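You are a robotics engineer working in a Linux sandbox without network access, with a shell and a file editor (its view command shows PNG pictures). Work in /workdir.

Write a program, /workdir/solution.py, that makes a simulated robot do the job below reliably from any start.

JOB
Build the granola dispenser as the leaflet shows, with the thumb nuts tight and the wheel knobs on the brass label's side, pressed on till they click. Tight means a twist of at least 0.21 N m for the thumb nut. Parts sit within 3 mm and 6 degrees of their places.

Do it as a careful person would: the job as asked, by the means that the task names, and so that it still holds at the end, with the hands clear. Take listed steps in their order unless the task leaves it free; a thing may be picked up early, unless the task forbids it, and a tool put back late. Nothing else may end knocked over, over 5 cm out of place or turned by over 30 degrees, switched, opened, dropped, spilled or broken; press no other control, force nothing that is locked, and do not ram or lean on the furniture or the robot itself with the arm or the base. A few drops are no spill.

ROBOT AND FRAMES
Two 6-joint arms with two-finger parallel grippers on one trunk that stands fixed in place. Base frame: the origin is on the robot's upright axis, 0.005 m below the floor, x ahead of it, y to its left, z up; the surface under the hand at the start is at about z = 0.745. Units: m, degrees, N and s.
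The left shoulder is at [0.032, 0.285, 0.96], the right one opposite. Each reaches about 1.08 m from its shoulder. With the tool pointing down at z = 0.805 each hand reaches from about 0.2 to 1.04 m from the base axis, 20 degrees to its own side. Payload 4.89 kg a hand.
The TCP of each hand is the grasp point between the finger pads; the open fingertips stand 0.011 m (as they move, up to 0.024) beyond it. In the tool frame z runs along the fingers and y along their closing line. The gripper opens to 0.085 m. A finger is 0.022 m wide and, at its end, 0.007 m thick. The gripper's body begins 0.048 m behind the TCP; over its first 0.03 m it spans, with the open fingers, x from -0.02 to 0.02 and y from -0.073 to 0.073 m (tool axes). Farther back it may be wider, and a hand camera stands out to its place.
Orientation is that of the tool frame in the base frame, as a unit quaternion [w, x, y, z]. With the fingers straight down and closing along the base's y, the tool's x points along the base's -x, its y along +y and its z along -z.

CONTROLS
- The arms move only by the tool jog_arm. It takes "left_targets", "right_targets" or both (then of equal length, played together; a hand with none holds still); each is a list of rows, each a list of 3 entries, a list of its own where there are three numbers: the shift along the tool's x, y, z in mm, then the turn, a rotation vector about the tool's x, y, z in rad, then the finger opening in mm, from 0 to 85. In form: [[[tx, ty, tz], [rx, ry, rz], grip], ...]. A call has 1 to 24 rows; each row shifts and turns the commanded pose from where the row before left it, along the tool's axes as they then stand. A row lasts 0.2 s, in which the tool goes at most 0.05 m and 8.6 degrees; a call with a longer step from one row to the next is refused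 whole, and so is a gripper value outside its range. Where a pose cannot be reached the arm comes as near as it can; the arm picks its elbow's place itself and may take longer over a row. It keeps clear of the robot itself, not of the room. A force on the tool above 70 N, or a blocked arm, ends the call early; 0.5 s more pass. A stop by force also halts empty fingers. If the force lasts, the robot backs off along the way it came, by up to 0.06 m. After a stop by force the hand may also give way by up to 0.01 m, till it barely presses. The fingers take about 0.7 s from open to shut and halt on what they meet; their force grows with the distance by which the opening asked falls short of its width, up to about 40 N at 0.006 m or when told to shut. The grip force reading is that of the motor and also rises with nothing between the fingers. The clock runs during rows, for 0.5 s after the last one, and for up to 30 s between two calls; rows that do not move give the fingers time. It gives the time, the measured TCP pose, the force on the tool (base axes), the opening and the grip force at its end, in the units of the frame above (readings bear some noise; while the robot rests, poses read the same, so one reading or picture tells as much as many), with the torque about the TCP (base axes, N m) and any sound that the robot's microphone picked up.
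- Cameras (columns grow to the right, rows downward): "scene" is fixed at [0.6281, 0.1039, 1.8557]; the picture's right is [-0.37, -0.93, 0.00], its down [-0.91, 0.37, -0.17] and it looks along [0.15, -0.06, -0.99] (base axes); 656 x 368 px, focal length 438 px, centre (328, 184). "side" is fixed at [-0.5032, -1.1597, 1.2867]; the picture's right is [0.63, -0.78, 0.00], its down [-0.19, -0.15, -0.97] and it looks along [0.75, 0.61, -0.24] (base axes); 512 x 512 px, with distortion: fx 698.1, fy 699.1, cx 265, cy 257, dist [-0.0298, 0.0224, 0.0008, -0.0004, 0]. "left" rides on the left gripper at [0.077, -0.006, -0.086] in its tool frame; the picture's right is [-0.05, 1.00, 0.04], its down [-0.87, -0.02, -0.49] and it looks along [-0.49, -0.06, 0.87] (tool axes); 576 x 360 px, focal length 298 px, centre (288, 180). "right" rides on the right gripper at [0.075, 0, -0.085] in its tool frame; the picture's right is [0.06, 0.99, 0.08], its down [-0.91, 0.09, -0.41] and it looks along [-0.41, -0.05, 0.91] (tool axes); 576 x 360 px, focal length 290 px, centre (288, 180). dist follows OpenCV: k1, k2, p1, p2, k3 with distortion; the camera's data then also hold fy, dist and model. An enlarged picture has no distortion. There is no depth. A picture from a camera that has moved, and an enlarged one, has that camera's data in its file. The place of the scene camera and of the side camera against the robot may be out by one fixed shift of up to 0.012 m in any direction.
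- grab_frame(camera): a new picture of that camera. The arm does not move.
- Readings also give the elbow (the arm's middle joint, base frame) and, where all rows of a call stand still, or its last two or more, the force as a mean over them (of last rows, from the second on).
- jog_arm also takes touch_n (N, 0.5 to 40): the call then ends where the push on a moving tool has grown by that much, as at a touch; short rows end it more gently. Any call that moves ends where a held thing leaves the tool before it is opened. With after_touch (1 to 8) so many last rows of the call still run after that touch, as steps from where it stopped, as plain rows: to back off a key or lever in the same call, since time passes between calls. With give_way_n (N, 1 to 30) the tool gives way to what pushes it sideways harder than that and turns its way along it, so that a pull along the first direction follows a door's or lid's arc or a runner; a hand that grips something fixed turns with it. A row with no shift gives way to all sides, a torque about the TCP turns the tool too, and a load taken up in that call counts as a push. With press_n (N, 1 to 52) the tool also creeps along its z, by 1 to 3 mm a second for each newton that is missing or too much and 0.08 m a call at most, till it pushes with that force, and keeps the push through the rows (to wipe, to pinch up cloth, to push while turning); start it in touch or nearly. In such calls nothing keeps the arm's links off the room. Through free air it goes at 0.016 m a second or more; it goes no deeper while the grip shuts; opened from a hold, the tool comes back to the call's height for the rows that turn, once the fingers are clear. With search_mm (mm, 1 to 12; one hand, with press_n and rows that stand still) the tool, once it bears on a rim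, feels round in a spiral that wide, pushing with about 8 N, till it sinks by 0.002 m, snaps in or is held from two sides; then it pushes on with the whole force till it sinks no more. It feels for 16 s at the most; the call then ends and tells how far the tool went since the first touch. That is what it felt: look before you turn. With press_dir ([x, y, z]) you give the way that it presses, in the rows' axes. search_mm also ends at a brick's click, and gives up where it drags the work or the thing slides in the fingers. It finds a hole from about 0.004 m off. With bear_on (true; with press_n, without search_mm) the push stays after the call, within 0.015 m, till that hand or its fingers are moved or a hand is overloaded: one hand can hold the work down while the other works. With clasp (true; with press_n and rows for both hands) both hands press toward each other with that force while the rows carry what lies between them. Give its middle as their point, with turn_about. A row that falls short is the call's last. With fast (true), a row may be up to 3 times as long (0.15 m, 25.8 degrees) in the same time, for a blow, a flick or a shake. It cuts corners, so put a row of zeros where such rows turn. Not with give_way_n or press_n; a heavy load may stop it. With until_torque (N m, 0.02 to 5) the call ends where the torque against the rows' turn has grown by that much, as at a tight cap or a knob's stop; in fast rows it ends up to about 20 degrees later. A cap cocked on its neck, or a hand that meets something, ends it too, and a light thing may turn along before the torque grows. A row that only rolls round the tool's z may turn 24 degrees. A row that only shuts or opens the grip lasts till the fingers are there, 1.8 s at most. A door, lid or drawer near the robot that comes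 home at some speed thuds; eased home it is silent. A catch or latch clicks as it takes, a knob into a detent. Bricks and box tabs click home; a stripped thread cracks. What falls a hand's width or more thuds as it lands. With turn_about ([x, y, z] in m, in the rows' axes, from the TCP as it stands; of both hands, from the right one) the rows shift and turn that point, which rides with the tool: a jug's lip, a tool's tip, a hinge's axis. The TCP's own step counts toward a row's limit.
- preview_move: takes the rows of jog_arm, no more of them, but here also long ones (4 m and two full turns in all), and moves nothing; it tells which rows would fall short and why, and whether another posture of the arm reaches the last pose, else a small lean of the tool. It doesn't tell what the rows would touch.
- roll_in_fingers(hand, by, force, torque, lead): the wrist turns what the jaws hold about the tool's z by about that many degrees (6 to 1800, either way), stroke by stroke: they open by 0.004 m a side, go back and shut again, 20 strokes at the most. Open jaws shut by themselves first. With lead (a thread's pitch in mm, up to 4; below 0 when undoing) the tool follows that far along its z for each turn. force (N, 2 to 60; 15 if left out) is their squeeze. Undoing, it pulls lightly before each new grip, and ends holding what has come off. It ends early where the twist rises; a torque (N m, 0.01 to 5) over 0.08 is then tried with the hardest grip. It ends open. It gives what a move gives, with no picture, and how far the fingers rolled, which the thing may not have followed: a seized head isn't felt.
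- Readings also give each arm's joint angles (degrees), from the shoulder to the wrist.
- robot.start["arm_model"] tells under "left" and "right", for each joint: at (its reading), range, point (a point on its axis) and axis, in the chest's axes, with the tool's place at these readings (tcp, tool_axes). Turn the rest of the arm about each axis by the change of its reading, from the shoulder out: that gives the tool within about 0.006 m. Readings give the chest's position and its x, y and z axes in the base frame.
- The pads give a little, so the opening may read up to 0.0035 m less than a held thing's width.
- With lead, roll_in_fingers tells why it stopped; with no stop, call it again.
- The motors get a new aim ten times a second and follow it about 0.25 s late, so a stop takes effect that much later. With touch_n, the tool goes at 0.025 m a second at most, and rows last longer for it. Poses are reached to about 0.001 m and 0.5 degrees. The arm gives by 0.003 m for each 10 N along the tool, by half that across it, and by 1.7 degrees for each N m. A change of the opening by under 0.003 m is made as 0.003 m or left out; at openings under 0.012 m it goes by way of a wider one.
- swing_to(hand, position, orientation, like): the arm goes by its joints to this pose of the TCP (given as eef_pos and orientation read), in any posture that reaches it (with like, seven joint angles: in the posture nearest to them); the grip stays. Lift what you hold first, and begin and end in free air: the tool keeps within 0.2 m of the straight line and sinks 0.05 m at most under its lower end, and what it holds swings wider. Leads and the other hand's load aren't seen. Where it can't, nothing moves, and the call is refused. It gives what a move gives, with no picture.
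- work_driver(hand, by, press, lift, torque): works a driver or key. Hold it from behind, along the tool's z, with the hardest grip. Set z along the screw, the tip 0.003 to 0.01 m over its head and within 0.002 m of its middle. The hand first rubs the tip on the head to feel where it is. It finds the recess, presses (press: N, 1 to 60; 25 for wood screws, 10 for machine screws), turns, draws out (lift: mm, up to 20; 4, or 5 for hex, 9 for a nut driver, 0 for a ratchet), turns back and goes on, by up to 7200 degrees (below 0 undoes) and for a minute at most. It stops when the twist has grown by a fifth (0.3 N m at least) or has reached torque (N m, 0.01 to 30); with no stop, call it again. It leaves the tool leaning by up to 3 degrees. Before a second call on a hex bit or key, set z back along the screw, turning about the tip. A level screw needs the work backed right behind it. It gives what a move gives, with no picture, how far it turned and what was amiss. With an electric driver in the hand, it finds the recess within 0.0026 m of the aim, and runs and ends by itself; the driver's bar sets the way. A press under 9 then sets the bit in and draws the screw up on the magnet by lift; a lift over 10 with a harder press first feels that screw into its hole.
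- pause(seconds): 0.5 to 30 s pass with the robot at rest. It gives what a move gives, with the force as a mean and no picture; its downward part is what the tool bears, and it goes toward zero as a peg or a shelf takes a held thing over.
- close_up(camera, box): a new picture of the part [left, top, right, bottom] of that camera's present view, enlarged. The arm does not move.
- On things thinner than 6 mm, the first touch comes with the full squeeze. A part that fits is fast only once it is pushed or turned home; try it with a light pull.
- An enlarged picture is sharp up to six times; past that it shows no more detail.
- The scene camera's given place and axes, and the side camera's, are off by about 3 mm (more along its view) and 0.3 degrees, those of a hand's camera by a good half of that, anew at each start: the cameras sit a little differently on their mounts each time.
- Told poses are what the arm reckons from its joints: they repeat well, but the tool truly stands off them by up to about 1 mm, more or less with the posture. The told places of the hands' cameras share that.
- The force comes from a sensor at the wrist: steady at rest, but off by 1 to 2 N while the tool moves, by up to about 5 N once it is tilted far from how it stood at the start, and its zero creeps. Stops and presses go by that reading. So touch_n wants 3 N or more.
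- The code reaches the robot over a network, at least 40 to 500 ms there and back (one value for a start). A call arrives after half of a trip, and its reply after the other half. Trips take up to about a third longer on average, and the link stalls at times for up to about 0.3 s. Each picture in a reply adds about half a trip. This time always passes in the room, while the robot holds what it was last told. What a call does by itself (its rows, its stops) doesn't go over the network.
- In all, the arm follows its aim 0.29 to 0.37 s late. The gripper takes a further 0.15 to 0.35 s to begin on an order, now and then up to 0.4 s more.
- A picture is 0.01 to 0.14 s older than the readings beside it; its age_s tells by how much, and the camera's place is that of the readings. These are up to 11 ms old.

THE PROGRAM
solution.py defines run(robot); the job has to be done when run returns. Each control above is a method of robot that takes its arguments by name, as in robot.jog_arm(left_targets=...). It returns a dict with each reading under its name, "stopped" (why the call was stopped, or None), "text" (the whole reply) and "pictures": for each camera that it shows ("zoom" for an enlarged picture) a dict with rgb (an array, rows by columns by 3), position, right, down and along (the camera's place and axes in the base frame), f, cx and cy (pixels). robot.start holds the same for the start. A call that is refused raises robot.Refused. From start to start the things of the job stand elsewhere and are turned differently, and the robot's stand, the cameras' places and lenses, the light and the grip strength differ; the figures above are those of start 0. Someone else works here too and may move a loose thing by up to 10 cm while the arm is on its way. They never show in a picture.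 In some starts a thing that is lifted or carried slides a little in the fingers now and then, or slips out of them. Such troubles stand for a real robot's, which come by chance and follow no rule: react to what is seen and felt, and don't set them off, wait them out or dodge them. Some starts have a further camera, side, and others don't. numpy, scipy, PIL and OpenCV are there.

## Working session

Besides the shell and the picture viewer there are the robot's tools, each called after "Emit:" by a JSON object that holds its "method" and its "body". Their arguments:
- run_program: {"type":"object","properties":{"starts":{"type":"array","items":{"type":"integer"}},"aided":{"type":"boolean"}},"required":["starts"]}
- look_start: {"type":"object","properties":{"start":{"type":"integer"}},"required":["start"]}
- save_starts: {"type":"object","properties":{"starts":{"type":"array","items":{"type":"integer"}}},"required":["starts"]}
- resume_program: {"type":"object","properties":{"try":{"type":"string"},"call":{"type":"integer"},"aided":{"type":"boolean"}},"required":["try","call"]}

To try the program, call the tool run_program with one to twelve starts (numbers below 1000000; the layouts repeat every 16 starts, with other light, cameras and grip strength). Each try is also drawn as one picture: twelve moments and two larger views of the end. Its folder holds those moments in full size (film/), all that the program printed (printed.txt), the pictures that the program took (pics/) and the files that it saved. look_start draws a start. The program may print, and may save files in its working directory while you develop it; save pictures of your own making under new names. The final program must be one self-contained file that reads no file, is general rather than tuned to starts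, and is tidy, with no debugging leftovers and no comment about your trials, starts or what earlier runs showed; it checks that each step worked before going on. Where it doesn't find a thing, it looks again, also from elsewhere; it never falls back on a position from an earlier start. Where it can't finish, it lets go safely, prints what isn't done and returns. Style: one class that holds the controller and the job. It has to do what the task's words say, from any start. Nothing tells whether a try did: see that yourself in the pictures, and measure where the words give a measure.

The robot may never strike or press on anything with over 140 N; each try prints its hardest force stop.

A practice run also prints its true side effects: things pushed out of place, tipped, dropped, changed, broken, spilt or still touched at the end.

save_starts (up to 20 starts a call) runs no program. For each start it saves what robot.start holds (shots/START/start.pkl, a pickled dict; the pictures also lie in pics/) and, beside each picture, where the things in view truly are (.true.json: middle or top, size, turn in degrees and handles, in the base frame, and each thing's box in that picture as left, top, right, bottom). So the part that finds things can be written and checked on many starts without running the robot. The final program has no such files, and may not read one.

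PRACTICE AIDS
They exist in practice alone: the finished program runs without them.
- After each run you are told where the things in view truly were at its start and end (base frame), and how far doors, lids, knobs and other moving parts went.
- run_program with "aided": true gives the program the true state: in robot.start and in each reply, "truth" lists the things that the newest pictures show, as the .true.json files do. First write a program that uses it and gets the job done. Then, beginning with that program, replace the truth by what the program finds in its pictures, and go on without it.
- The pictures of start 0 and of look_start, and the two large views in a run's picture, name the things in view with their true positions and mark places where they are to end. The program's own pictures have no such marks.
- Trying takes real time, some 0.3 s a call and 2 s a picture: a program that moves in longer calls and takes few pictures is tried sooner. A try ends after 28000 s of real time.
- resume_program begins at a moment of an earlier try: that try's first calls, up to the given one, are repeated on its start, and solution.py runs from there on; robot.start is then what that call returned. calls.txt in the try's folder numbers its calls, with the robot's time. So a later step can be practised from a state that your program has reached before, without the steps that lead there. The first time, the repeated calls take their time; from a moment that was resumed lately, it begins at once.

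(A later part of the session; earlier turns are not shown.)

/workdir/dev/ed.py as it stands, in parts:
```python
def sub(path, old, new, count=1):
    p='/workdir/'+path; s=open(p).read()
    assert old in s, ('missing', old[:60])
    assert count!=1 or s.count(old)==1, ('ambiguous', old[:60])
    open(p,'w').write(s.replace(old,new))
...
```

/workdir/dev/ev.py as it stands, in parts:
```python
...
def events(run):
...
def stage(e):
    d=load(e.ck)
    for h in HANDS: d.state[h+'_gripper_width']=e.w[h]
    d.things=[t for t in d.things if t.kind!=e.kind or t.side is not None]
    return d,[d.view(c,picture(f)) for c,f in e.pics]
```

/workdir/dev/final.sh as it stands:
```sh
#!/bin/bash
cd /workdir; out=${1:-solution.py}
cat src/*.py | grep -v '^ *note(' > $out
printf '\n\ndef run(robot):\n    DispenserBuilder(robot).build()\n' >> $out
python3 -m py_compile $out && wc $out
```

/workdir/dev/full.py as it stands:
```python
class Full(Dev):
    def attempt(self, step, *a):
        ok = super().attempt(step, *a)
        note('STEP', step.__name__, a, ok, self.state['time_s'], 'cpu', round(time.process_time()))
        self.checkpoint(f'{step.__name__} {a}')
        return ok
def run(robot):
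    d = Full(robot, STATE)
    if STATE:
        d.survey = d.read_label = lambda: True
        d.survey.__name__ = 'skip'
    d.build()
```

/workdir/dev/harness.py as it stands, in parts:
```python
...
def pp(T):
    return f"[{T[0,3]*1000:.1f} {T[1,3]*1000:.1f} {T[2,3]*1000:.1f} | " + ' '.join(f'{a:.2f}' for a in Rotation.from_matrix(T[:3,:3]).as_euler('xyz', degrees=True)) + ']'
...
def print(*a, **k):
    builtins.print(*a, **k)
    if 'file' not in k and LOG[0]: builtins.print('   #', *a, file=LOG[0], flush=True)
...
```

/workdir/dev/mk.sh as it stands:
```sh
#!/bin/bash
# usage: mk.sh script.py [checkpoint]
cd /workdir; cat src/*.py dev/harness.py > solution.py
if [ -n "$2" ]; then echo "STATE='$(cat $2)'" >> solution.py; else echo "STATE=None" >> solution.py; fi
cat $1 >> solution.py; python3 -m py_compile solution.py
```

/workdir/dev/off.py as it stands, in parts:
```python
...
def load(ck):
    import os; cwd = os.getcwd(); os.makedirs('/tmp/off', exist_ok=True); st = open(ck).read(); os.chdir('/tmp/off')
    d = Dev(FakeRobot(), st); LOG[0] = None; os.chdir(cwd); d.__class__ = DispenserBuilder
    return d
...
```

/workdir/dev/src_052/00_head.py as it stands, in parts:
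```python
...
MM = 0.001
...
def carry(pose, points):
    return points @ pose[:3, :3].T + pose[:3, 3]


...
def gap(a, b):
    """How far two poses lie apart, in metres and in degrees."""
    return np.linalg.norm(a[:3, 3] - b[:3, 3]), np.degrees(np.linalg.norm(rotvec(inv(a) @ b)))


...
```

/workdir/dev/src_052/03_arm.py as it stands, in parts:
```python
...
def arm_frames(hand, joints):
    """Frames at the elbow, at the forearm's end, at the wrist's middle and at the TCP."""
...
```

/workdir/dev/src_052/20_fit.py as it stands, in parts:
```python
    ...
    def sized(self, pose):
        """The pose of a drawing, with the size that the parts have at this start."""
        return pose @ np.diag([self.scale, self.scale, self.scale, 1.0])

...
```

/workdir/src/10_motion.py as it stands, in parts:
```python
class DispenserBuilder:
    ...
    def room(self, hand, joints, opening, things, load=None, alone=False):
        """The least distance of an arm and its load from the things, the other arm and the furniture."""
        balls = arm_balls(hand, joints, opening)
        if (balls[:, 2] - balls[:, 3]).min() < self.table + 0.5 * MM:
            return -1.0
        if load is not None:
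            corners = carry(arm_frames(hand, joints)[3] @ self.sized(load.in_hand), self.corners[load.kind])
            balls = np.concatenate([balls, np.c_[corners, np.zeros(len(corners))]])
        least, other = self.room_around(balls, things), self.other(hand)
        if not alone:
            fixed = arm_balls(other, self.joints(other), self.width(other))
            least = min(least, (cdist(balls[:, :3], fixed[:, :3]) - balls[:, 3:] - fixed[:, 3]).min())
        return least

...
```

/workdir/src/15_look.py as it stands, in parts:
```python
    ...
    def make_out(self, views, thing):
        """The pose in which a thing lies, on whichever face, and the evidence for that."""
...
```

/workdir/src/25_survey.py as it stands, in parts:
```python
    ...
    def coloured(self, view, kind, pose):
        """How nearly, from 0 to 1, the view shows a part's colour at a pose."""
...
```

```bash
cd /workdir && grep -n "Trying\|examined\|spot\|plan cost\|move over\|width\|STEP\|stopped" runs/060_start132/log.txt | cut -c1-210 | sed "s/jog_arm//; s/M\[[^]]*\]//" | head -70
```

```text
19:   # spot hopper 0.0
48:   # examined hopper 0.016 3 [1042.7 54.4 851.1 | -145.95 88.72 115.75]
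57:   # examined hopper 0.101 3 [1010.0 -507.2 850.1 | -179.62 0.31 92.99]
65:   # examined hopper 0.112 3 [1009.9 -507.4 850.0 | -179.63 0.36 92.78]
66:   # STEP skip () True 2624.4 cpu 83
68:   # STEP skip () True 2624.4 cpu 83
70:   # STEP add ('dish', -1) True 2624.4 cpu 83
72:   # STEP add ('dish', 1) True 2624.4 cpu 83
74:   # STEP fetch_from_behind ('bridge',) True 2624.4 cpu 83
76:   # STEP add ('bridge', 0) True 2624.4 cpu 83
78:   # STEP make_way () True 2624.4 cpu 83
80:   # STEP draw_near () True 2624.4 cpu 83
82:   # STEP add ('nut', -1) True 2624.4 cpu 83
84:   # STEP add ('nut', 1) True 2624.4 cpu 83
86:   # STEP fetch_from_behind ('chute',) True 2624.4 cpu 84
88:   # STEP add ('chute', -1) True 2624.4 cpu 84
90:   # STEP add ('chute', 1) True 2624.4 cpu 84
92:   # STEP add ('wheel', -1) True 2624.4 cpu 84
94:   # STEP add ('wheel', 1) True 2624.4 cpu 84
96:   # STEP fit_knob ('knob', -1) True 2624.4 cpu 84
98:   # STEP fit_knob ('knob', 1) True 2624.4 cpu 84
100:   # move over lid 6.55 right tilt 20
112:   # width 0.0383 0.038560022351667084
115:919  {'right_targets': 17, 'touch_n': 4} 2674.9 r [0.6601, -0.3259, 0.7746] F[1.0, -0.2, 1.7]  w0.0383 g40.8 stopped in row 13 (right hand): the force on the tool changed by as mu
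119:   # move over lid 6.57 right tilt 20
130:   # width 0.0383 0.038560022351667084
133:931  {'right_targets': 17, 'touch_n': 4} 2702.5 r [0.6824, -0.1658, 0.7728] F[0.3, -0.1, 1.1]  w0.0383 g40.8 stopped in row 14 (right hand): the force on the tool changed by as muc
137:   # STEP fetch_from_behind ('hopper',) True 2707.6 cpu 94
139:   # plan cost 20.33 right tilt 45 w 0.059 hopper direct False
140:   # move over hopper 20.33 right tilt 45
152:   # width 0.0616 0.0588040340862923
156:945  {'right_targets': 17, 'touch_n': 4} 2741.7 r [0.7218, 0.0018, 0.799] F[0.7, 0.5, 0.5]  w0.0589 g39.4 stopped in row 12 (right hand): the force on the tool changed by as much a
172:   # examined hopper 0.179 3 [719.7 9.0 763.7 | 89.79 0.04 -159.91]
173:   # plan cost 5.97 left tilt -30 w 0.003 hopper direct False
174:   # move over hopper 5.97 left tilt -30
186:   # width 0.0027 0.002892001676375031
187:967  {'left_targets': 24, 'touch_n': 12} 2823.0 l [0.7117, 0.1256, 0.8365] F[-0.5, 0.2, 8.5]  w0.0035 g36.2 stopped in row 14 (left hand): the force on the tool changed by as much
189:   # Trying again: the left arm was held up on its way.
191:970  {'left_targets': 17, 'touch_n': 4} 2830.7 l [0.7208, 0.1369, 0.7727] F[-2.1, 1.1, 2.5]  w0.0027 g35.4 stopped in row 12 (left hand): the force on the tool changed by as much a
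214:   # spot lid 0.53
224:   # examined lid 0.174 3 [867.3 98.4 736.7 | 0.49 -1.16 150.86]
225:   # spot hopper 0.0
255:   # examined hopper 0.161 3 [921.5 91.3 773.1 | 94.34 -0.10 160.68]
256:   # spot hopper 0.0
286:   # examined hopper 0.194 3 [721.9 9.7 763.7 | 89.85 0.01 -159.13]
287:   # plan cost 5.98 left tilt -30 w 0.003 hopper direct False
288:   # move over hopper 5.98 left tilt -30
300:   # width 0.0027 0.002892001676375031
301:1021  {'left_targets': 24, 'touch_n': 12} 2996.3 l [0.7134, 0.1257, 0.8359] F[-0.1, 0.2, 7.9]  w0.0035 g36.9 stopped in row 14 (left hand): the force on the tool changed by as muc
303:   # Trying again: the left arm was held up on its way.
305:1024  {'left_targets': 17, 'touch_n': 4} 3004.2 l [0.7211, 0.1374, 0.7722] F[-2.1, 1.3, 2.1]  w0.0027 g36.1 stopped in row 12 (left hand): the force on the tool changed by as much a
328:   # spot lid 0.53
338:   # examined lid 0.171 3 [867.4 98.3 736.2 | 0.77 -0.64 150.61]
339:   # spot hopper 0.0
369:   # examined hopper 0.152 3 [722.3 9.8 763.5 | 89.85 0.17 -159.34]
370:   # spot hopper 0.0
400:   # examined hopper 0.168 3 [921.4 91.2 772.8 | 94.57 -0.05 160.64]
401:   # plan cost 5.98 left tilt -30 w 0.003 hopper direct False
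402:   # move over hopper 5.98 left tilt -30
414:   # width 0.0027 0.002892001676375031
415:1075  {'left_targets': 24, 'touch_n': 12} 3168.0 l [0.7126, 0.1259, 0.8375] F[0.0, -0.4, 9.5]  w0.0035 g36.3 stopped in row 14 (left hand): the force on the tool changed by as muc
417:   # Trying again: the left arm was held up on its way.
419:1078  {'left_targets': 17, 'touch_n': 4} 3175.6 l [0.7217, 0.1381, 0.7741] F[-2.6, 0.9, 1.7]  w0.0027 g35.6 stopped in row 12 (left hand): the force on the tool changed by as much 
442:   # spot lid 0.53
452:   # examined lid 0.174 3 [867.4 98.5 736.8 | -0.10 -1.00 150.72]
453:   # spot hopper 0.0
483:   # examined hopper 0.153 3 [921.4 91.4 773.0 | 94.54 0.01 160.62]
484:   # spot hopper 0.0
514:   # examined hopper 0.182 3 [724.2 8.4 763.7 | 89.81 0.07 -158.43]
515:   # plan cost 5.99 left tilt -30 w 0.003 hopper direct False
```

View /workdir/runs/060_start132/film.png

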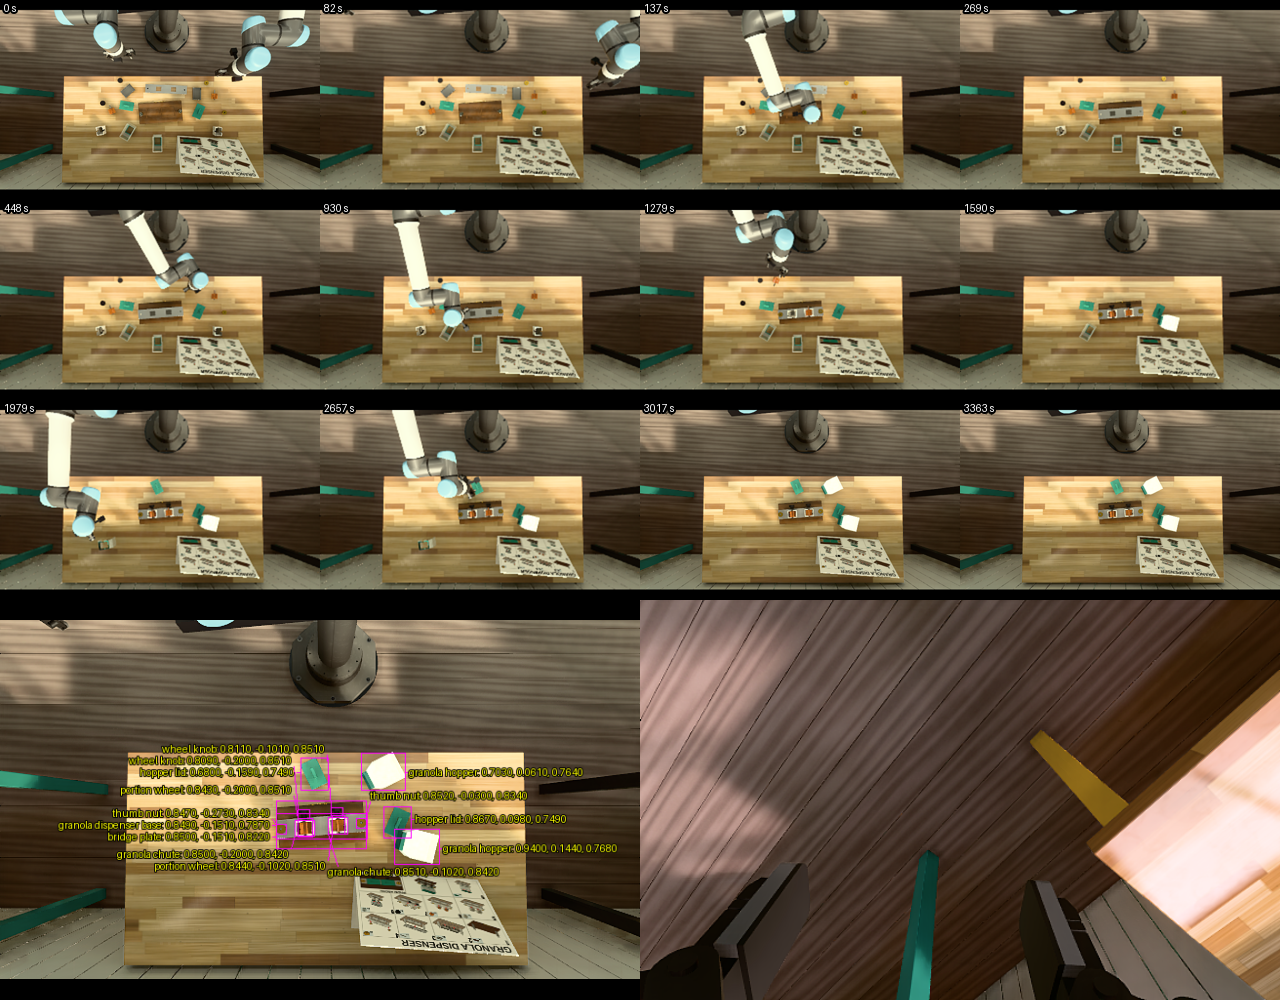

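```bash
cd /workdir && python3 - <<'E'
exec(open('dev/ed.py').read())
sub('src/10_motion.py','''        if (balls[:, 2] - balls[:, 3]).min() < self.table + 0.5 * MM:
            return -1.0
        if load is not None:
            corners = carry(arm_frames(hand, joints)[3] @ self.sized(load.in_hand), self.corners[load.kind])
            balls = np.concatenate([balls, np.c_[corners, np.zeros(len(corners))]])
''','''        lowest = (balls[:, 2] - balls[:, 3]).min()
        if load is not None:
            corners = carry(arm_frames(hand, joints)[3] @ self.sized(load.in_hand), self.corners[load.kind])
            balls = np.concatenate([balls, np.c_[corners, np.zeros(len(corners))]])
            lowest = min(lowest, corners[:, 2].min() + 2 * MM)
        if lowest < self.table + 0.5 * MM:
            return -1.0
''')
E
cat > dev/he.py <<'E'
"""replays examine events of one kind with the present code"""
exec(open('/workdir/dev/ev.py').read())
for run in sys.argv[2:]:
    seen=[]
    for e in events(run):
        if e.kind!=sys.argv[1] or any(gap(e.pose,p)[0]<.003 and abs(e.ev-v)<.008 for p,v in seen): continue
        seen.append((e.pose,e.ev)); d,V=stage(e); t=SimpleNamespace(kind=e.kind,pose=e.pose)
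        p,ev=d.make_out(V,t); c=max(0.6,*(d.coloured(v,e.kind,p) for v in V))
        builtins.print(run,e.n,'was %.3f now %.3f col %.2f'%(e.ev,ev*c,c),pp(p),'moved %.0f'%(1000*gap(p,e.pose)[0]),flush=True)
E
export OMP_NUM_THREADS=1; (timeout 570 python3 dev/he.py hopper 057_start133 057_start136 > /tmp/h0 & timeout 570 python3 dev/he.py hopper 057_start132 > /tmp/h1; wait); cat /tmp/h0 /tmp/h1
```

```text
057_start133 422 was 0.039 now 0.008 col 1.00 [906.5 285.8 753.4 | 90.79 -2.60 -80.81] moved 6
057_start133 428 was 0.002 now 0.005 col 1.00 [906.9 290.1 748.8 | 87.63 -0.89 -80.43] moved 6
057_start133 434 was 0.015 now 0.040 col 1.00 [1005.3 288.1 780.1 | -104.27 88.33 86.09] moved 133
057_start133 440 was 0.187 now 0.206 col 1.00 [887.9 285.1 761.0 | 90.05 -0.03 100.76] moved 0
057_start133 446 was 0.217 now 0.225 col 1.00 [887.8 285.0 761.1 | 90.13 -0.09 100.77] moved 0
057_start133 468 was 0.058 now 0.094 col 1.00 [1004.3 290.2 766.5 | 91.72 0.35 -78.92] moved 125
057_start133 474 was 0.105 now 0.157 col 1.00 [887.6 284.9 761.5 | 90.03 3.89 99.60] moved 26
057_start133 495 was 0.033 now 0.009 col 1.00 [906.5 285.6 753.5 | 90.54 -1.38 -80.50] moved 16
057_start133 501 was 0.010 now 0.000 col 1.00 [907.8 283.9 741.5 | 87.56 -0.94 -80.57] moved 7
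057_start133 507 was 0.017 now 0.038 col 1.00 [1004.3 288.5 780.3 | -130.25 87.82 60.77] moved 131
057_start133 513 was 0.196 now 0.210 col 1.00 [887.9 285.0 760.7 | 90.06 -0.05 100.79] moved 0
057_start136 527 was 0.208 now 0.223 col 1.00 [921.7 281.8 772.5 | 89.85 -0.06 167.13] moved 0
057_start136 551 was 0.164 now 0.164 col 1.00 [683.1 -125.9 771.9 | 89.67 -0.09 -120.21] moved 0
057_start136 570 was 0.147 now 0.267 col 1.00 [606.5 -106.6 745.1 | -0.26 -0.09 101.22] moved 19
057_start136 576 was 0.302 now 0.284 col 1.00 [606.1 -106.8 745.0 | -0.12 -0.00 101.36] moved 0
057_start132 580 was 0.159 now 0.189 col 1.00 [921.4 91.3 773.4 | 94.66 0.00 160.61] moved 0
057_start132 620 was 0.008 now 0.000 col 0.70 [962.1 -523.7 727.6 | 0.33 -0.39 88.78] moved 88
057_start132 626 was 0.000 now 0.012 col 1.00 [1053.2 -516.0 776.4 | 97.74 -1.41 -95.89] moved 91
057_start132 632 was 0.118 now 0.125 col 1.00 [1008.4 -508.1 850.4 | -179.74 0.32 93.67] moved 0
057_start132 692 was 0.000 now 0.000 col 0.60 [965.4 -523.2 726.0 | -0.16 0.76 87.97] moved 92
057_start132 698 was 0.093 now 0.099 col 1.00 [1009.1 -507.9 850.4 | -179.96 0.35 93.55] moved 0
057_start132 739 was 0.000 now 0.000 col 0.60 [976.4 -508.0 698.6 | 0.34 0.20 88.02] moved 19
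057_start132 791 was 0.029 now 0.000 col 0.98 [1008.9 -509.2 702.1 | -1.00 0.07 90.94] moved 90
057_start132 797 was 0.050 now 0.042 col 1.00 [1057.5 -507.8 777.2 | 90.97 10.29 -95.49] moved 13
057_start132 803 was 0.000 now 0.000 col 1.00 [1010.0 -508.5 698.1 | -0.37 0.60 93.13] moved 12
057_start132 820 was 0.005 now 0.011 col 0.99 [1175.9 472.9 777.2 | 90.06 -12.22 -116.56] moved 47
057_start132 827 was 0.055 now 0.034 col 0.60 [891.2 570.7 769.8 | 90.25 0.11 82.67] moved 91
057_start132 834 was 0.062 now 0.003 col 0.60 [754.0 563.1 747.9 | 89.54 0.39 -91.59] moved 13
057_start132 840 was 0.079 now 0.053 col 0.60 [635.9 573.6 780.1 | 95.13 87.50 89.83] moved 127
```

```bash
cd /workdir && ls runs/060_start132/ck*; tail -2 runs/060_start132/calls.txt | cut -c1-150; dev/mk.sh dev/full.py $(ls runs/060_start132/ck* | tail -1)
```

```text
runs/060_start132/ck_0909.txt
runs/060_start132/ck_0934.txt
runs/060_start132/ck_1130.txt
1137 3361.3 s jog_arm
1138 3362.7 s jog_arm
```

```bash
cd /workdir && dev/mk.sh dev/full.py runs/057_start132/ck_0870.txt
```

```text
(no output)
```

Emit:
{"method": "resume_program", "body": {"try": "057_start132", "call": 870}}

```text
start 132: the program ran to its end; ended at 3339 s after 259 calls; force stops 0; side effects: none; picture: runs/061_start132/film.png
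truly, at the start (base frame, m): granola dispenser base middle [0.849, -0.152, 0.787], turned -91.0 degrees; bridge plate middle [0.701, -0.1, 0.741], turned -98.0 degrees; crumb dish middle [0.75, 0.097, 0.744], turned -6.0 degrees; granola chute middle [0.999, 0.194, 0.773], turned -7.0 degrees; portion wheel middle [0.77, 0.21, 0.754], turned -98.0 degrees; granola hopper middle [1.033, -0.188, 0.793], turned -5.0 degrees; hopper lid middle [0.868, 0.098, 0.749], turned -29.0 degrees; crumb dish middle [0.689, -0.353, 0.744], turned -54.0 degrees; granola chute middle [0.926, -0.536, 0.773], turned -177.0 degrees; portion wheel middle [0.803, -0.468, 0.754], turned -73.0 degrees; granola hopper middle [0.945, -0.36, 0.793], turned 145.0 degrees; hopper lid middle [0.785, -0.369, 0.749], turned -105.0 degrees; thumb nut middle [0.686, 0.168, 0.743], turned -135.0 degrees; wheel knob middle [0.616, -0.395, 0.747], turned -108.0 degrees; thumb nut middle [0.89, 0.265, 0.743], turned 155.0 degrees; wheel knob middle [0.754, -0.521, 0.747], turned -159.0 degrees
truly, at the end (base frame, m): granola dispenser base middle [0.849, -0.151, 0.787], turned -91.0 degrees; bridge plate middle [0.85, -0.151, 0.822], turned -91.0 degrees; crumb dish middle [0.851, -0.103, 0.759], turned 89.0 degrees; granola chute middle [0.85, -0.2, 0.842], turned -91.0 degrees; portion wheel middle [0.843, -0.102, 0.851], turned -91.0 degrees; granola hopper middle [0.852, -0.102, 0.924], turned -91.0 degrees; hopper lid middle [0.851, -0.2, 0.987], turned 89.0 degrees; crumb dish middle [0.849, -0.2, 0.759], turned 89.0 degrees; granola chute middle [0.851, -0.102, 0.842], turned -91.0 degrees; portion wheel middle [0.843, -0.2, 0.851], turned -90.0 degrees; granola hopper middle [0.85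, -0.2, 0.924], turned 89.0 degrees; hopper lid middle [0.852, -0.102, 0.987], turned -91.0 degrees; thumb nut middle [0.852, -0.03, 0.834], turned 63.0 degrees; wheel knob middle [0.81, -0.101, 0.851], turned -91.0 degrees; thumb nut middle [0.847, -0.273, 0.834], turned -48.0 degrees; wheel knob middle [0.809, -0.2, 0.851], turned -90.0 degrees
The dispenser is built.
```

```bash
cd /workdir && dev/final.sh && awk 'length>120' solution.py; cp -r src dev/src_062
```

```text
  1827  12463 102768 solution.py
        """How clearly the views show a part's edges at a pose, as a share of all of them; missing ones count against."""
```

```bash
cd /workdir && python3 - <<'E'
exec(open('dev/ed.py').read())
sub('src/15_look.py','''"""How clearly the views show a part's edges at a pose, as a share of all of them; missing ones count against."""''','''"""How clearly the views show a part's edges at a pose, as a share of them all; missing ones count against."""''')
E
dev/mk.sh dev/full.py
```

```text
(no output)
```

Emit:
{"method": "run_program", "body": {"starts": [138,139,140,141,142,143,144,145,146,147]}}

```text
start 138: the program ran to its end; ended at 1300 s after 438 calls; force stops 0; side effects: none; picture: runs/062_start138/film.png
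truly, at the start (base frame, m): granola dispenser base middle [0.825, 0.025, 0.785], turned -100.0 degrees; bridge plate middle [0.661, 0.004, 0.739], turned -75.0 degrees; crumb dish middle [0.68, 0.233, 0.742], turned -85.0 degrees; granola chute middle [0.947, 0.197, 0.77], turned 153.0 degrees; portion wheel middle [0.945, -0.197, 0.752], turned 66.0 degrees; granola hopper middle [0.855, 0.375, 0.79], turned 167.0 degrees; hopper lid middle [0.642, 0.362, 0.747], turned 11.0 degrees; crumb dish middle [0.744, -0.186, 0.742], turned -88.0 degrees; granola chute middle [1.082, -0.308, 0.77], turned 63.0 degrees; portion wheel middle [0.824, -0.324, 0.752], turned -69.0 degrees; granola hopper middle [1.066, -0.146, 0.79], turned 153.0 degrees; hopper lid middle [0.977, 0.0, 0.747], turned -75.0 degrees; thumb nut middle [0.72, 0.467, 0.741], turned 51.0 degrees; wheel knob middle [0.773, 0.325, 0.745], turned 43.0 degrees; thumb nut middle [0.74, -0.35, 0.741], turned 145.0 degrees; wheel knob middle [0.804, -0.389, 0.745], turned -67.0 degrees
truly, at the end (base frame, m): granola dispenser base middle [0.814, 0.026, 0.785], turned -101.0 degrees; bridge plate middle [0.813, 0.025, 0.818], turned -101.0 degrees; crumb dish middle [0.823, 0.073, 0.757], turned -100.0 degrees; granola chute middle [0.823, 0.072, 0.838], turned 79.0 degrees; portion wheel middle [0.798, -0.02, 0.847], turned -101.0 degrees; granola hopper middle [0.806, -0.022, 0.918], turned 79.0 degrees; hopper lid middle [0.823, 0.072, 0.98], turned 80.0 degrees; crumb dish middle [0.805, -0.021, 0.757], turned -101.0 degrees; granola chute middle [0.805, -0.022, 0.838], turned 79.0 degrees; portion wheel middle [0.816, 0.074, 0.847], turned -101.0 degrees; granola hopper middle [0.823, 0.073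, 0.918], turned -100.0 degrees; hopper lid middle [0.806, -0.022, 0.98], turned -101.0 degrees; thumb nut middle [0.836, 0.143, 0.83], turned -155.0 degrees; wheel knob middle [0.766, -0.014, 0.847], turned 79.0 degrees; thumb nut middle [0.792, -0.091, 0.83], turned -20.0 degrees; wheel knob middle [0.784, 0.08, 0.847], turned 79.0 degrees
The dispenser is built.

start 139: the program ran to its end; ended at 1363 s after 528 calls; force stops 0; side effects: none; picture: runs/062_start139/film.png
truly, at the start (base frame, m): granola dispenser base middle [0.818, 0.09, 0.783], turned -92.0 degrees; bridge plate middle [0.649, 0.192, 0.736], turned 109.0 degrees; crumb dish middle [0.663, 0.527, 0.739], turned 79.0 degrees; granola chute middle [0.958, 0.205, 0.768], turned -53.0 degrees; portion wheel middle [0.69, 0.435, 0.749], turned -61.0 degrees; granola hopper middle [0.805, 0.576, 0.789], turned 53.0 degrees; hopper lid middle [0.805, -0.27, 0.744], turned -165.0 degrees; crumb dish middle [0.803, -0.13, 0.739], turned -133.0 degrees; granola chute middle [1.024, 0.025, 0.768], turned 176.0 degrees; portion wheel middle [0.853, 0.377, 0.749], turned 33.0 degrees; granola hopper middle [0.976, -0.274, 0.789], turned -142.0 degrees; hopper lid middle [0.971, 0.12, 0.744], turned -154.0 degrees; thumb nut middle [0.738, 0.275, 0.738], turned -145.0 degrees; wheel knob middle [0.569, 0.445, 0.742], turned 137.0 degrees; thumb nut middle [0.861, -0.32, 0.738], turned 89.0 degrees; wheel knob middle [0.696, -0.269, 0.742], turned -81.0 degrees
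truly, at the end (base frame, m): granola dispenser base middle [0.818, 0.089, 0.783], turned -92.0 degrees; bridge plate middle [0.819, 0.089, 0.819], turned 88.0 degrees; crumb dish middle [0.82, 0.14, 0.754], turned -92.0 degrees; granola chute middle [0.818, 0.039, 0.839], turned -92.0 degrees; portion wheel middle [0.81, 0.039, 0.849], turned -91.0 degrees; granola hopper middle [0.82, 0.14, 0.923], turned -92.0 degrees; hopper lid middle [0.819, 0.14, 0.988], turned -92.0 degrees; crumb dish middle [0.817, 0.04, 0.754], turned 88.0 degrees; granola chute middle [0.82, 0.139, 0.839], turned 88.0 degrees; portion wheel middle [0.813, 0.139, 0.849], turned -92.0 degrees; granola hopper middle [0.818, 0.038, 0.923], turned -92.0 degrees; hopper lid middle [0.818, 0.038, 0.988], turned -92.0 degrees; thumb nut middle [0.822, 0.214, 0.831], turned 160.0 degrees; wheel knob middle [0.778, 0.14, 0.849], turned 88.0 degrees; thumb nut middle [0.814, -0.035, 0.831], turned -66.0 degrees; wheel knob middle [0.776, 0.04, 0.849], turned 89.0 degrees
Trying again: the fingers missed the dish.
The dispenser is built.

start 140: the program ran to its end; ended at 1808 s after 616 calls; force stops 0; side effects: none; picture: runs/062_start140/film.png
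truly, at the start (base frame, m): granola dispenser base middle [0.816, -0.201, 0.78], turned -8.0 degrees; bridge plate middle [0.624, -0.156, 0.735], turned -92.0 degrees; crumb dish middle [0.685, 0.148, 0.738], turned 17.0 degrees; granola chute middle [0.917, 0.182, 0.766], turned 174.0 degrees; portion wheel middle [0.733, 0.276, 0.748], turned -72.0 degrees; granola hopper middle [0.927, 0.059, 0.785], turned -26.0 degrees; hopper lid middle [1.016, -0.085, 0.743], turned 9.0 degrees; crumb dish middle [0.797, -0.007, 0.738], turned 40.0 degrees; granola chute middle [0.706, -0.574, 0.766], turned 179.0 degrees; portion wheel middle [0.87, -0.452, 0.748], turned -62.0 degrees; granola hopper middle [0.87, -0.579, 0.785], turned -151.0 degrees; hopper lid middle [0.769, -0.383, 0.743], turned -96.0 degrees; thumb nut middle [0.657, -0.401, 0.737], turned -86.0 degrees; wheel knob middle [0.607, -0.633, 0.741], turned 52.0 degrees; thumb nut middle [0.662, 0.034, 0.737], turned -146.0 degrees; wheel knob middle [0.758, 0.362, 0.741], turned 139.0 degrees
truly, at the end (base frame, m): granola dispenser base middle [0.79, -0.2, 0.78], turned -8.0 degrees; bridge plate middle [0.789, -0.2, 0.813], turned 172.0 degrees; crumb dish middle [0.837, -0.206, 0.753], turned -8.0 degrees; granola chute middle [0.741, -0.194, 0.833], turned 173.0 degrees; portion wheel middle [0.74, -0.202, 0.842], turned -8.0 degrees; granola hopper middle [0.741, -0.194, 0.913], turned -7.0 degrees; hopper lid middle [0.741, -0.195, 0.974], turned -7.0 degrees; crumb dish middle [0.742, -0.193, 0.753], turned -8.0 degrees; granola chute middle [0.836, -0.206, 0.833], turned 172.0 degrees; portion wheel middle [0.835, -0.213, 0.842], turned -8.0 degrees; granola hopper middle [0.836, -0.206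, 0.913], turned 172.0 degrees; hopper lid middle [0.836, -0.206, 0.974], turned -8.0 degrees; thumb nut middle [0.673, -0.183, 0.825], turned 59.0 degrees; wheel knob middle [0.831, -0.245, 0.842], turned 172.0 degrees; thumb nut middle [0.907, -0.216, 0.825], turned -44.0 degrees; wheel knob middle [0.736, -0.234, 0.842], turned -7.0 degrees
Trying again: the wheel slipped out of the fingers.
Trying again: the hopper doesn't go in.
Trying again: the lid doesn't go in.
Trying again: the lid slipped out of the fingers.
The dispenser is built.

start 141: the program ran to its end; ended at 1410 s after 479 calls; force stops 0; side effects: none; picture: runs/062_start141/film.png
truly, at the start (base frame, m): granola dispenser base middle [0.907, 0.144, 0.79], turned 17.0 degrees; bridge plate middle [0.665, 0.142, 0.744], turned -73.0 degrees; crumb dish middle [0.596, 0.449, 0.747], turned -73.0 degrees; granola chute middle [0.874, 0.616, 0.776], turned 160.0 degrees; portion wheel middle [0.786, 0.531, 0.757], turned -109.0 degrees; granola hopper middle [0.861, 0.428, 0.796], turned -85.0 degrees; hopper lid middle [0.768, 0.273, 0.752], turned -162.0 degrees; crumb dish middle [0.736, -0.053, 0.747], turned 161.0 degrees; granola chute middle [1.072, -0.11, 0.776], turned 37.0 degrees; portion wheel middle [1.001, -0.101, 0.757], turned -32.0 degrees; granola hopper middle [0.934, -0.033, 0.796], turned 17.0 degrees; hopper lid middle [0.956, -0.264, 0.752], turned -15.0 degrees; thumb nut middle [0.658, 0.572, 0.746], turned -15.0 degrees; wheel knob middle [0.748, 0.431, 0.751], turned -106.0 degrees; thumb nut middle [0.772, -0.242, 0.746], turned -116.0 degrees; wheel knob middle [0.785, -0.355, 0.751], turned -72.0 degrees
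truly, at the end (base frame, m): granola dispenser base middle [0.776, 0.143, 0.79], turned 8.0 degrees; bridge plate middle [0.775, 0.144, 0.824], turned 8.0 degrees; crumb dish middle [0.727, 0.136, 0.762], turned -172.0 degrees; granola chute middle [0.823, 0.15, 0.844], turned 8.0 degrees; portion wheel middle [0.825, 0.143, 0.854], turned 9.0 degrees; granola hopper middle [0.824, 0.15, 0.925], turned -172.0 degrees; hopper lid middle [0.727, 0.137, 0.988], turned 8.0 degrees; crumb dish middle [0.823, 0.15, 0.762], turned -172.0 degrees; granola chute middle [0.727, 0.137, 0.844], turned 8.0 degrees; portion wheel middle [0.729, 0.13, 0.854], turned 8.0 degrees; granola hopper middle [0.727, 0.138, 0.925], turned 8.0 degrees; hopper lid middle [0.823, 0.151, 0.988], turned 8.0 degrees; thumb nut middle [0.895, 0.16, 0.836], turned 23.0 degrees; wheel knob middle [0.733, 0.097, 0.854], turned -172.0 degrees; thumb nut middle [0.656, 0.127, 0.836], turned 10.0 degrees; wheel knob middle [0.829, 0.111, 0.854], turned 7.0 degrees
The dispenser is built.

start 142: the program ran to its end; ended at 1356 s after 469 calls; force stops 0; side effects: none; picture: runs/062_start142/film.png
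truly, at the start (base frame, m): granola dispenser base middle [0.908, 0.148, 0.785], turned 168.0 degrees; bridge plate middle [0.662, 0.089, 0.738], turned -85.0 degrees; crumb dish middle [0.806, 0.306, 0.741], turned -81.0 degrees; granola chute middle [0.901, 0.338, 0.77], turned 55.0 degrees; portion wheel middle [0.614, 0.418, 0.751], turned -87.0 degrees; granola hopper middle [0.857, 0.465, 0.791], turned -117.0 degrees; hopper lid middle [0.595, 0.525, 0.746], turned 45.0 degrees; crumb dish middle [0.757, -0.319, 0.741], turned 152.0 degrees; granola chute middle [0.891, -0.336, 0.77], turned 176.0 degrees; portion wheel middle [0.812, -0.146, 0.751], turned -33.0 degrees; granola hopper middle [1.058, -0.173, 0.791], turned 77.0 degrees; hopper lid middle [0.696, -0.139, 0.746], turned 174.0 degrees; thumb nut middle [0.723, -0.239, 0.74], turned -122.0 degrees; wheel knob middle [0.66, 0.287, 0.745], turned -14.0 degrees; thumb nut middle [0.807, 0.572, 0.74], turned -173.0 degrees; wheel knob middle [0.771, -0.061, 0.745], turned -179.0 degrees
truly, at the end (base frame, m): granola dispenser base middle [0.761, 0.151, 0.785], turned 168.0 degrees; bridge plate middle [0.76, 0.15, 0.82], turned -12.0 degrees; crumb dish middle [0.81, 0.141, 0.756], turned 168.0 degrees; granola chute middle [0.711, 0.161, 0.841], turned -12.0 degrees; portion wheel middle [0.81, 0.147, 0.85], turned 168.0 degrees; granola hopper middle [0.809, 0.14, 0.924], turned 168.0 degrees; hopper lid middle [0.71, 0.162, 0.989], turned 168.0 degrees; crumb dish middle [0.711, 0.162, 0.756], turned 168.0 degrees; granola chute middle [0.808, 0.14, 0.841], turned 168.0 degrees; portion wheel middle [0.712, 0.169, 0.85], turned 168.0 degrees; granola hopper middle [0.71, 0.161, 0.924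], turned 168.0 degrees; hopper lid middle [0.808, 0.139, 0.989], turned 168.0 degrees; thumb nut middle [0.64, 0.177, 0.832], turned -141.0 degrees; wheel knob middle [0.817, 0.181, 0.85], turned -12.0 degrees; thumb nut middle [0.882, 0.125, 0.832], turned 116.0 degrees; wheel knob middle [0.719, 0.202, 0.85], turned -10.0 degrees
The dispenser is built.

start 143: the program ran to its end; ended at 1620 s after 573 calls; force stops 0; side effects: none; picture: runs/062_start143/film.png
truly, at the start (base frame, m): granola dispenser base middle [0.817, -0.075, 0.792], turned -94.0 degrees; bridge plate middle [0.642, -0.092, 0.744], turned -96.0 degrees; crumb dish middle [0.725, 0.233, 0.747], turned 106.0 degrees; granola chute middle [0.784, 0.358, 0.777], turned -100.0 degrees; portion wheel middle [0.873, 0.268, 0.758], turned -131.0 degrees; granola hopper middle [0.953, 0.161, 0.798], turned -16.0 degrees; hopper lid middle [0.834, 0.161, 0.752], turned -117.0 degrees; crumb dish middle [0.713, -0.621, 0.747], turned -164.0 degrees; granola chute middle [1.038, -0.267, 0.777], turned -10.0 degrees; portion wheel middle [0.865, -0.459, 0.758], turned -71.0 degrees; granola hopper middle [0.966, -0.18, 0.798], turned 124.0 degrees; hopper lid middle [0.75, -0.304, 0.752], turned 27.0 degrees; thumb nut middle [0.746, 0.145, 0.746], turned 62.0 degrees; wheel knob middle [0.9, 0.335, 0.751], turned -94.0 degrees; thumb nut middle [0.66, -0.426, 0.746], turned 164.0 degrees; wheel knob middle [0.659, -0.375, 0.751], turned 102.0 degrees
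truly, at the end (base frame, m): granola dispenser base middle [0.804, -0.081, 0.792], turned -93.0 degrees; bridge plate middle [0.804, -0.082, 0.828], turned -93.0 degrees; crumb dish middle [0.808, -0.03, 0.763], turned -93.0 degrees; granola chute middle [0.806, -0.03, 0.849], turned -93.0 degrees; portion wheel middle [0.794, -0.133, 0.858], turned -92.0 degrees; granola hopper middle [0.806, -0.03, 0.934], turned -93.0 degrees; hopper lid middle [0.802, -0.134, 0.999], turned -92.0 degrees; crumb dish middle [0.803, -0.131, 0.763], turned -93.0 degrees; granola chute middle [0.802, -0.133, 0.849], turned 88.0 degrees; portion wheel middle [0.798, -0.03, 0.858], turned -93.0 degrees; granola hopper middle [0.802, -0.134, 0.934], turned -92.0 degrees; hopper lid middle [0.806, -0.03, 0.999], turned 87.0 degrees; thumb nut middle [0.811, 0.045, 0.84], turned -172.0 degrees; wheel knob middle [0.764, -0.029, 0.858], turned 87.0 degrees; thumb nut middle [0.799, -0.207, 0.84], turned -11.0 degrees; wheel knob middle [0.759, -0.131, 0.858], turned 88.0 degrees
Trying again: the hopper slipped out of the fingers.
Trying again: the fingers missed the wheel.
The dispenser is built.

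start 144: the program ran to its end; ended at 943 s after 320 calls; force stops 0; side effects: none; picture: runs/062_start144/film.png
truly, at the start (base frame, m): granola dispenser base middle [0.87, -0.111, 0.795], turned 166.0 degrees; bridge plate middle [0.654, -0.132, 0.75], turned -108.0 degrees; crumb dish middle [0.775, 0.147, 0.753], turned -113.0 degrees; granola chute middle [1.089, 0.275, 0.781], turned 21.0 degrees; portion wheel middle [0.838, 0.241, 0.763], turned -118.0 degrees; granola hopper middle [1.011, 0.121, 0.8], turned 37.0 degrees; hopper lid middle [0.801, -0.488, 0.758], turned -43.0 degrees; crumb dish middle [0.753, -0.276, 0.753], turned -79.0 degrees; granola chute middle [0.573, -0.447, 0.781], turned -141.0 degrees; portion wheel middle [0.871, 0.126, 0.763], turned 168.0 degrees; granola hopper middle [0.671, -0.525, 0.8], turned 70.0 degrees; hopper lid middle [1.001, -0.276, 0.758], turned 178.0 degrees; thumb nut middle [0.912, 0.335, 0.752], turned -67.0 degrees; wheel knob middle [0.775, 0.23, 0.756], turned 77.0 degrees; thumb nut middle [0.571, -0.356, 0.752], turned -83.0 degrees; wheel knob middle [0.9, -0.498, 0.756], turned 172.0 degrees
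truly, at the end (base frame, m): granola dispenser base middle [0.768, -0.14, 0.795], turned 175.0 degrees; bridge plate middle [0.767, -0.141, 0.829], turned 175.0 degrees; crumb dish middle [0.816, -0.144, 0.768], turned 175.0 degrees; granola chute middle [1.176, 0.313, 0.77], turned 21.0 degrees; portion wheel middle [0.838, 0.241, 0.763], turned -118.0 degrees; granola hopper middle [1.011, 0.121, 0.8], turned 37.0 degrees; hopper lid middle [0.801, -0.488, 0.758], turned -43.0 degrees; crumb dish middle [0.72, -0.136, 0.768], turned -5.0 degrees; granola chute middle [0.815, -0.145, 0.848], turned -4.0 degrees; portion wheel middle [0.871, 0.126, 0.763], turned 168.0 degrees; granola hopper middle [0.671, -0.525, 0.8], turned 70.0 degrees; hopper lid middle [1.001, -0.276, 0.758], turned 178.0 degrees; thumb nut middle [0.65, -0.131, 0.84], turned 14.0 degrees; wheel knob middle [0.775, 0.23, 0.756], turned 77.0 degrees; thumb nut middle [0.886, -0.15, 0.84], turned 58.0 degrees; wheel knob middle [0.9, -0.498, 0.756], turned 172.0 degrees
Trying again: the chute slipped out of the fingers.
Trying again: no arm can bring a chute to its place.
Trying again: no arm can bring a chute to its place.
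Trying again: no arm can bring a chute to its place.
Not done: second chute, first wheel, second wheel, first knob, second knob, making ready for the hopper, first hopper, second hopper, first lid, second lid.

start 145: the program ran to its end; ended at 1522 s after 530 calls; force stops 0; side effects: gd hopper1 is still touched; picture: runs/062_start145/film.png
truly, at the start (base frame, m): granola dispenser base middle [0.883, -0.054, 0.793], turned -105.0 degrees; bridge plate middle [0.74, -0.011, 0.746], turned 73.0 degrees; crumb dish middle [0.903, 0.182, 0.749], turned 18.0 degrees; granola chute middle [0.961, 0.373, 0.778], turned 135.0 degrees; portion wheel middle [0.775, 0.384, 0.76], turned -125.0 degrees; granola hopper middle [0.97, 0.277, 0.799], turned 101.0 degrees; hopper lid middle [0.747, 0.476, 0.754], turned -83.0 degrees; crumb dish middle [0.651, -0.442, 0.749], turned -64.0 degrees; granola chute middle [0.904, -0.311, 0.778], turned 43.0 degrees; portion wheel middle [0.741, -0.352, 0.76], turned -100.0 degrees; granola hopper middle [1.063, -0.117, 0.799], turned 60.0 degrees; hopper lid middle [0.797, -0.458, 0.754], turned 103.0 degrees; thumb nut middle [0.935, 0.444, 0.748], turned -5.0 degrees; wheel knob middle [0.743, 0.166, 0.753], turned -108.0 degrees; thumb nut middle [0.801, -0.289, 0.748], turned 1.0 degrees; wheel knob middle [0.698, -0.301, 0.753], turned -33.0 degrees
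truly, at the end (base frame, m): granola dispenser base middle [0.796, -0.082, 0.793], turned -105.0 degrees; bridge plate middle [0.796, -0.083, 0.828], turned 75.0 degrees; crumb dish middle [0.783, -0.131, 0.765], turned -105.0 degrees; granola chute middle [0.783, -0.131, 0.849], turned 76.0 degrees; portion wheel middle [0.802, -0.034, 0.858], turned -105.0 degrees; granola hopper middle [0.809, -0.035, 0.932], turned 75.0 degrees; hopper lid middle [0.747, 0.476, 0.754], turned -83.0 degrees; crumb dish middle [0.809, -0.034, 0.765], turned 75.0 degrees; granola chute middle [0.809, -0.035, 0.849], turned 75.0 degrees; portion wheel middle [0.776, -0.128, 0.858], turned -104.0 degrees; granola hopper middle [0.26, -0.722, 1.015], turned -60.0 degrees; hopper lid middle [0.797, -0.458, 0.754], turned 103.0 degrees; thumb nut middle [0.828, 0.037, 0.84], turned -52.0 degrees; wheel knob middle [0.743, -0.12, 0.858], turned -104.0 degrees; thumb nut middle [0.765, -0.201, 0.84], turned -71.0 degrees; wheel knob middle [0.769, -0.025, 0.858], turned 75.0 degrees
Trying again: the fingers missed the dish.
Trying again: the knob slipped out of the fingers.
Trying again: the hopper doesn't go in.
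Trying again: the right arm has no room.
Trying again: the right arm has no room.
Trying again: the right arm has no room.
Not clear of the work: the right arm has no room.
Not done: second hopper, first lid, second lid.

start 146: the program ran to its end; ended at 2599 s after 947 calls; force stops 0; side effects: none; picture: runs/062_start146/film.png
truly, at the start (base frame, m): granola dispenser base middle [0.904, 0.167, 0.795], turned 76.0 degrees; bridge plate middle [0.667, 0.039, 0.748], turned -62.0 degrees; crumb dish middle [0.615, 0.279, 0.751], turned 0.0 degrees; granola chute middle [0.849, 0.525, 0.78], turned 74.0 degrees; portion wheel middle [0.725, 0.597, 0.762], turned -152.0 degrees; granola hopper middle [0.586, 0.504, 0.8], turned 112.0 degrees; hopper lid middle [0.993, -0.148, 0.756], turned 4.0 degrees; crumb dish middle [0.807, -0.031, 0.751], turned 106.0 degrees; granola chute middle [0.716, -0.328, 0.78], turned -118.0 degrees; portion wheel middle [0.75, -0.173, 0.762], turned -95.0 degrees; granola hopper middle [0.891, -0.337, 0.8], turned 109.0 degrees; hopper lid middle [0.708, 0.465, 0.756], turned -1.0 degrees; thumb nut middle [0.914, -0.048, 0.751], turned 29.0 degrees; wheel knob middle [0.663, 0.403, 0.755], turned 154.0 degrees; thumb nut middle [0.678, -0.251, 0.751], turned 20.0 degrees; wheel knob middle [0.743, 0.14, 0.755], turned 38.0 degrees
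truly, at the end (base frame, m): granola dispenser base middle [0.785, 0.224, 0.795], turned 142.0 degrees; bridge plate middle [0.784, 0.224, 0.829], turned 142.0 degrees; crumb dish middle [0.746, 0.254, 0.767], turned 142.0 degrees; granola chute middle [0.746, 0.254, 0.85], turned 142.0 degrees; portion wheel middle [0.75, 0.259, 0.859], turned 142.0 degrees; granola hopper middle [0.745, 0.253, 0.932], turned -38.0 degrees; hopper lid middle [0.993, -0.148, 0.756], turned 4.0 degrees; crumb dish middle [0.824, 0.192, 0.767], turned -38.0 degrees; granola chute middle [0.823, 0.194, 0.85], turned -37.0 degrees; portion wheel middle [0.828, 0.2, 0.859], turned 143.0 degrees; granola hopper middle [0.661, 0.0, 0.771], turned -120.0 degrees; hopper lid middle [0.708, 0.465, 0.756], turned -1.0 degrees; thumb nut middle [0.88, 0.148, 0.841], turned -66.0 degrees; wheel knob middle [0.771, 0.286, 0.859], turned 142.0 degrees; thumb nut middle [0.689, 0.299, 0.841], turned 67.0 degrees; wheel knob middle [0.848, 0.227, 0.859], turned -37.0 degrees
Trying again: the nut slipped out of the fingers.
Trying again: the nut doesn't go in.
Trying again: the wheel isn't where it was.
Trying again: the hopper slipped out of the fingers.
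Not done: second hopper, first lid, second lid.

start 147: the program ran to its end; ended at 1259 s after 475 calls; force stops 0; side effects: none; picture: runs/062_start147/film.png
truly, at the start (base frame, m): granola dispenser base middle [0.941, -0.336, 0.786], turned 0.0 degrees; bridge plate middle [0.721, -0.189, 0.738], turned -100.0 degrees; crumb dish middle [0.742, 0.03, 0.741], turned -24.0 degrees; granola chute middle [0.964, -0.19, 0.771], turned -5.0 degrees; portion wheel middle [0.917, 0.089, 0.752], turned -128.0 degrees; granola hopper middle [0.919, -0.087, 0.792], turned -159.0 degrees; hopper lid middle [0.907, 0.225, 0.747], turned -25.0 degrees; crumb dish middle [0.635, -0.518, 0.741], turned -147.0 degrees; granola chute middle [0.586, -0.637, 0.771], turned 87.0 degrees; portion wheel middle [0.72, -0.617, 0.752], turned -72.0 degrees; granola hopper middle [0.935, -0.629, 0.792], turned -68.0 degrees; hopper lid middle [0.785, -0.508, 0.747], turned 18.0 degrees; thumb nut middle [0.818, 0.024, 0.741], turned -55.0 degrees; wheel knob middle [0.727, -0.675, 0.745], turned -124.0 degrees; thumb nut middle [0.934, -0.762, 0.741], turned 49.0 degrees; wheel knob middle [0.825, -0.058, 0.745], turned -71.0 degrees
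truly, at the end (base frame, m): granola dispenser base middle [0.796, -0.337, 0.786], turned 0.0 degrees; bridge plate middle [0.796, -0.337, 0.822], turned 180.0 degrees; crumb dish middle [0.847, -0.336, 0.757], turned -1.0 degrees; granola chute middle [0.846, -0.337, 0.842], turned -1.0 degrees; portion wheel middle [0.745, -0.345, 0.852], turned 0.0 degrees; granola hopper middle [0.846, -0.336, 0.927], turned 179.0 degrees; hopper lid middle [0.744, -0.337, 0.992], turned 180.0 degrees; crumb dish middle [0.745, -0.336, 0.757], turned 180.0 degrees; granola chute middle [0.745, -0.337, 0.842], turned 180.0 degrees; portion wheel middle [0.845, -0.345, 0.852], turned -1.0 degrees; granola hopper middle [0.744, -0.336, 0.927], turned 0.0 degrees; hopper lid middle [0.846, -0.337, 0.992], turned -1.0 degrees; thumb nut middle [0.921, -0.337, 0.834], turned 109.0 degrees; wheel knob middle [0.744, -0.379, 0.852], turned 180.0 degrees; thumb nut middle [0.671, -0.335, 0.834], turned -100.0 degrees; wheel knob middle [0.845, -0.379, 0.852], turned 179.0 degrees
The dispenser is built.
```

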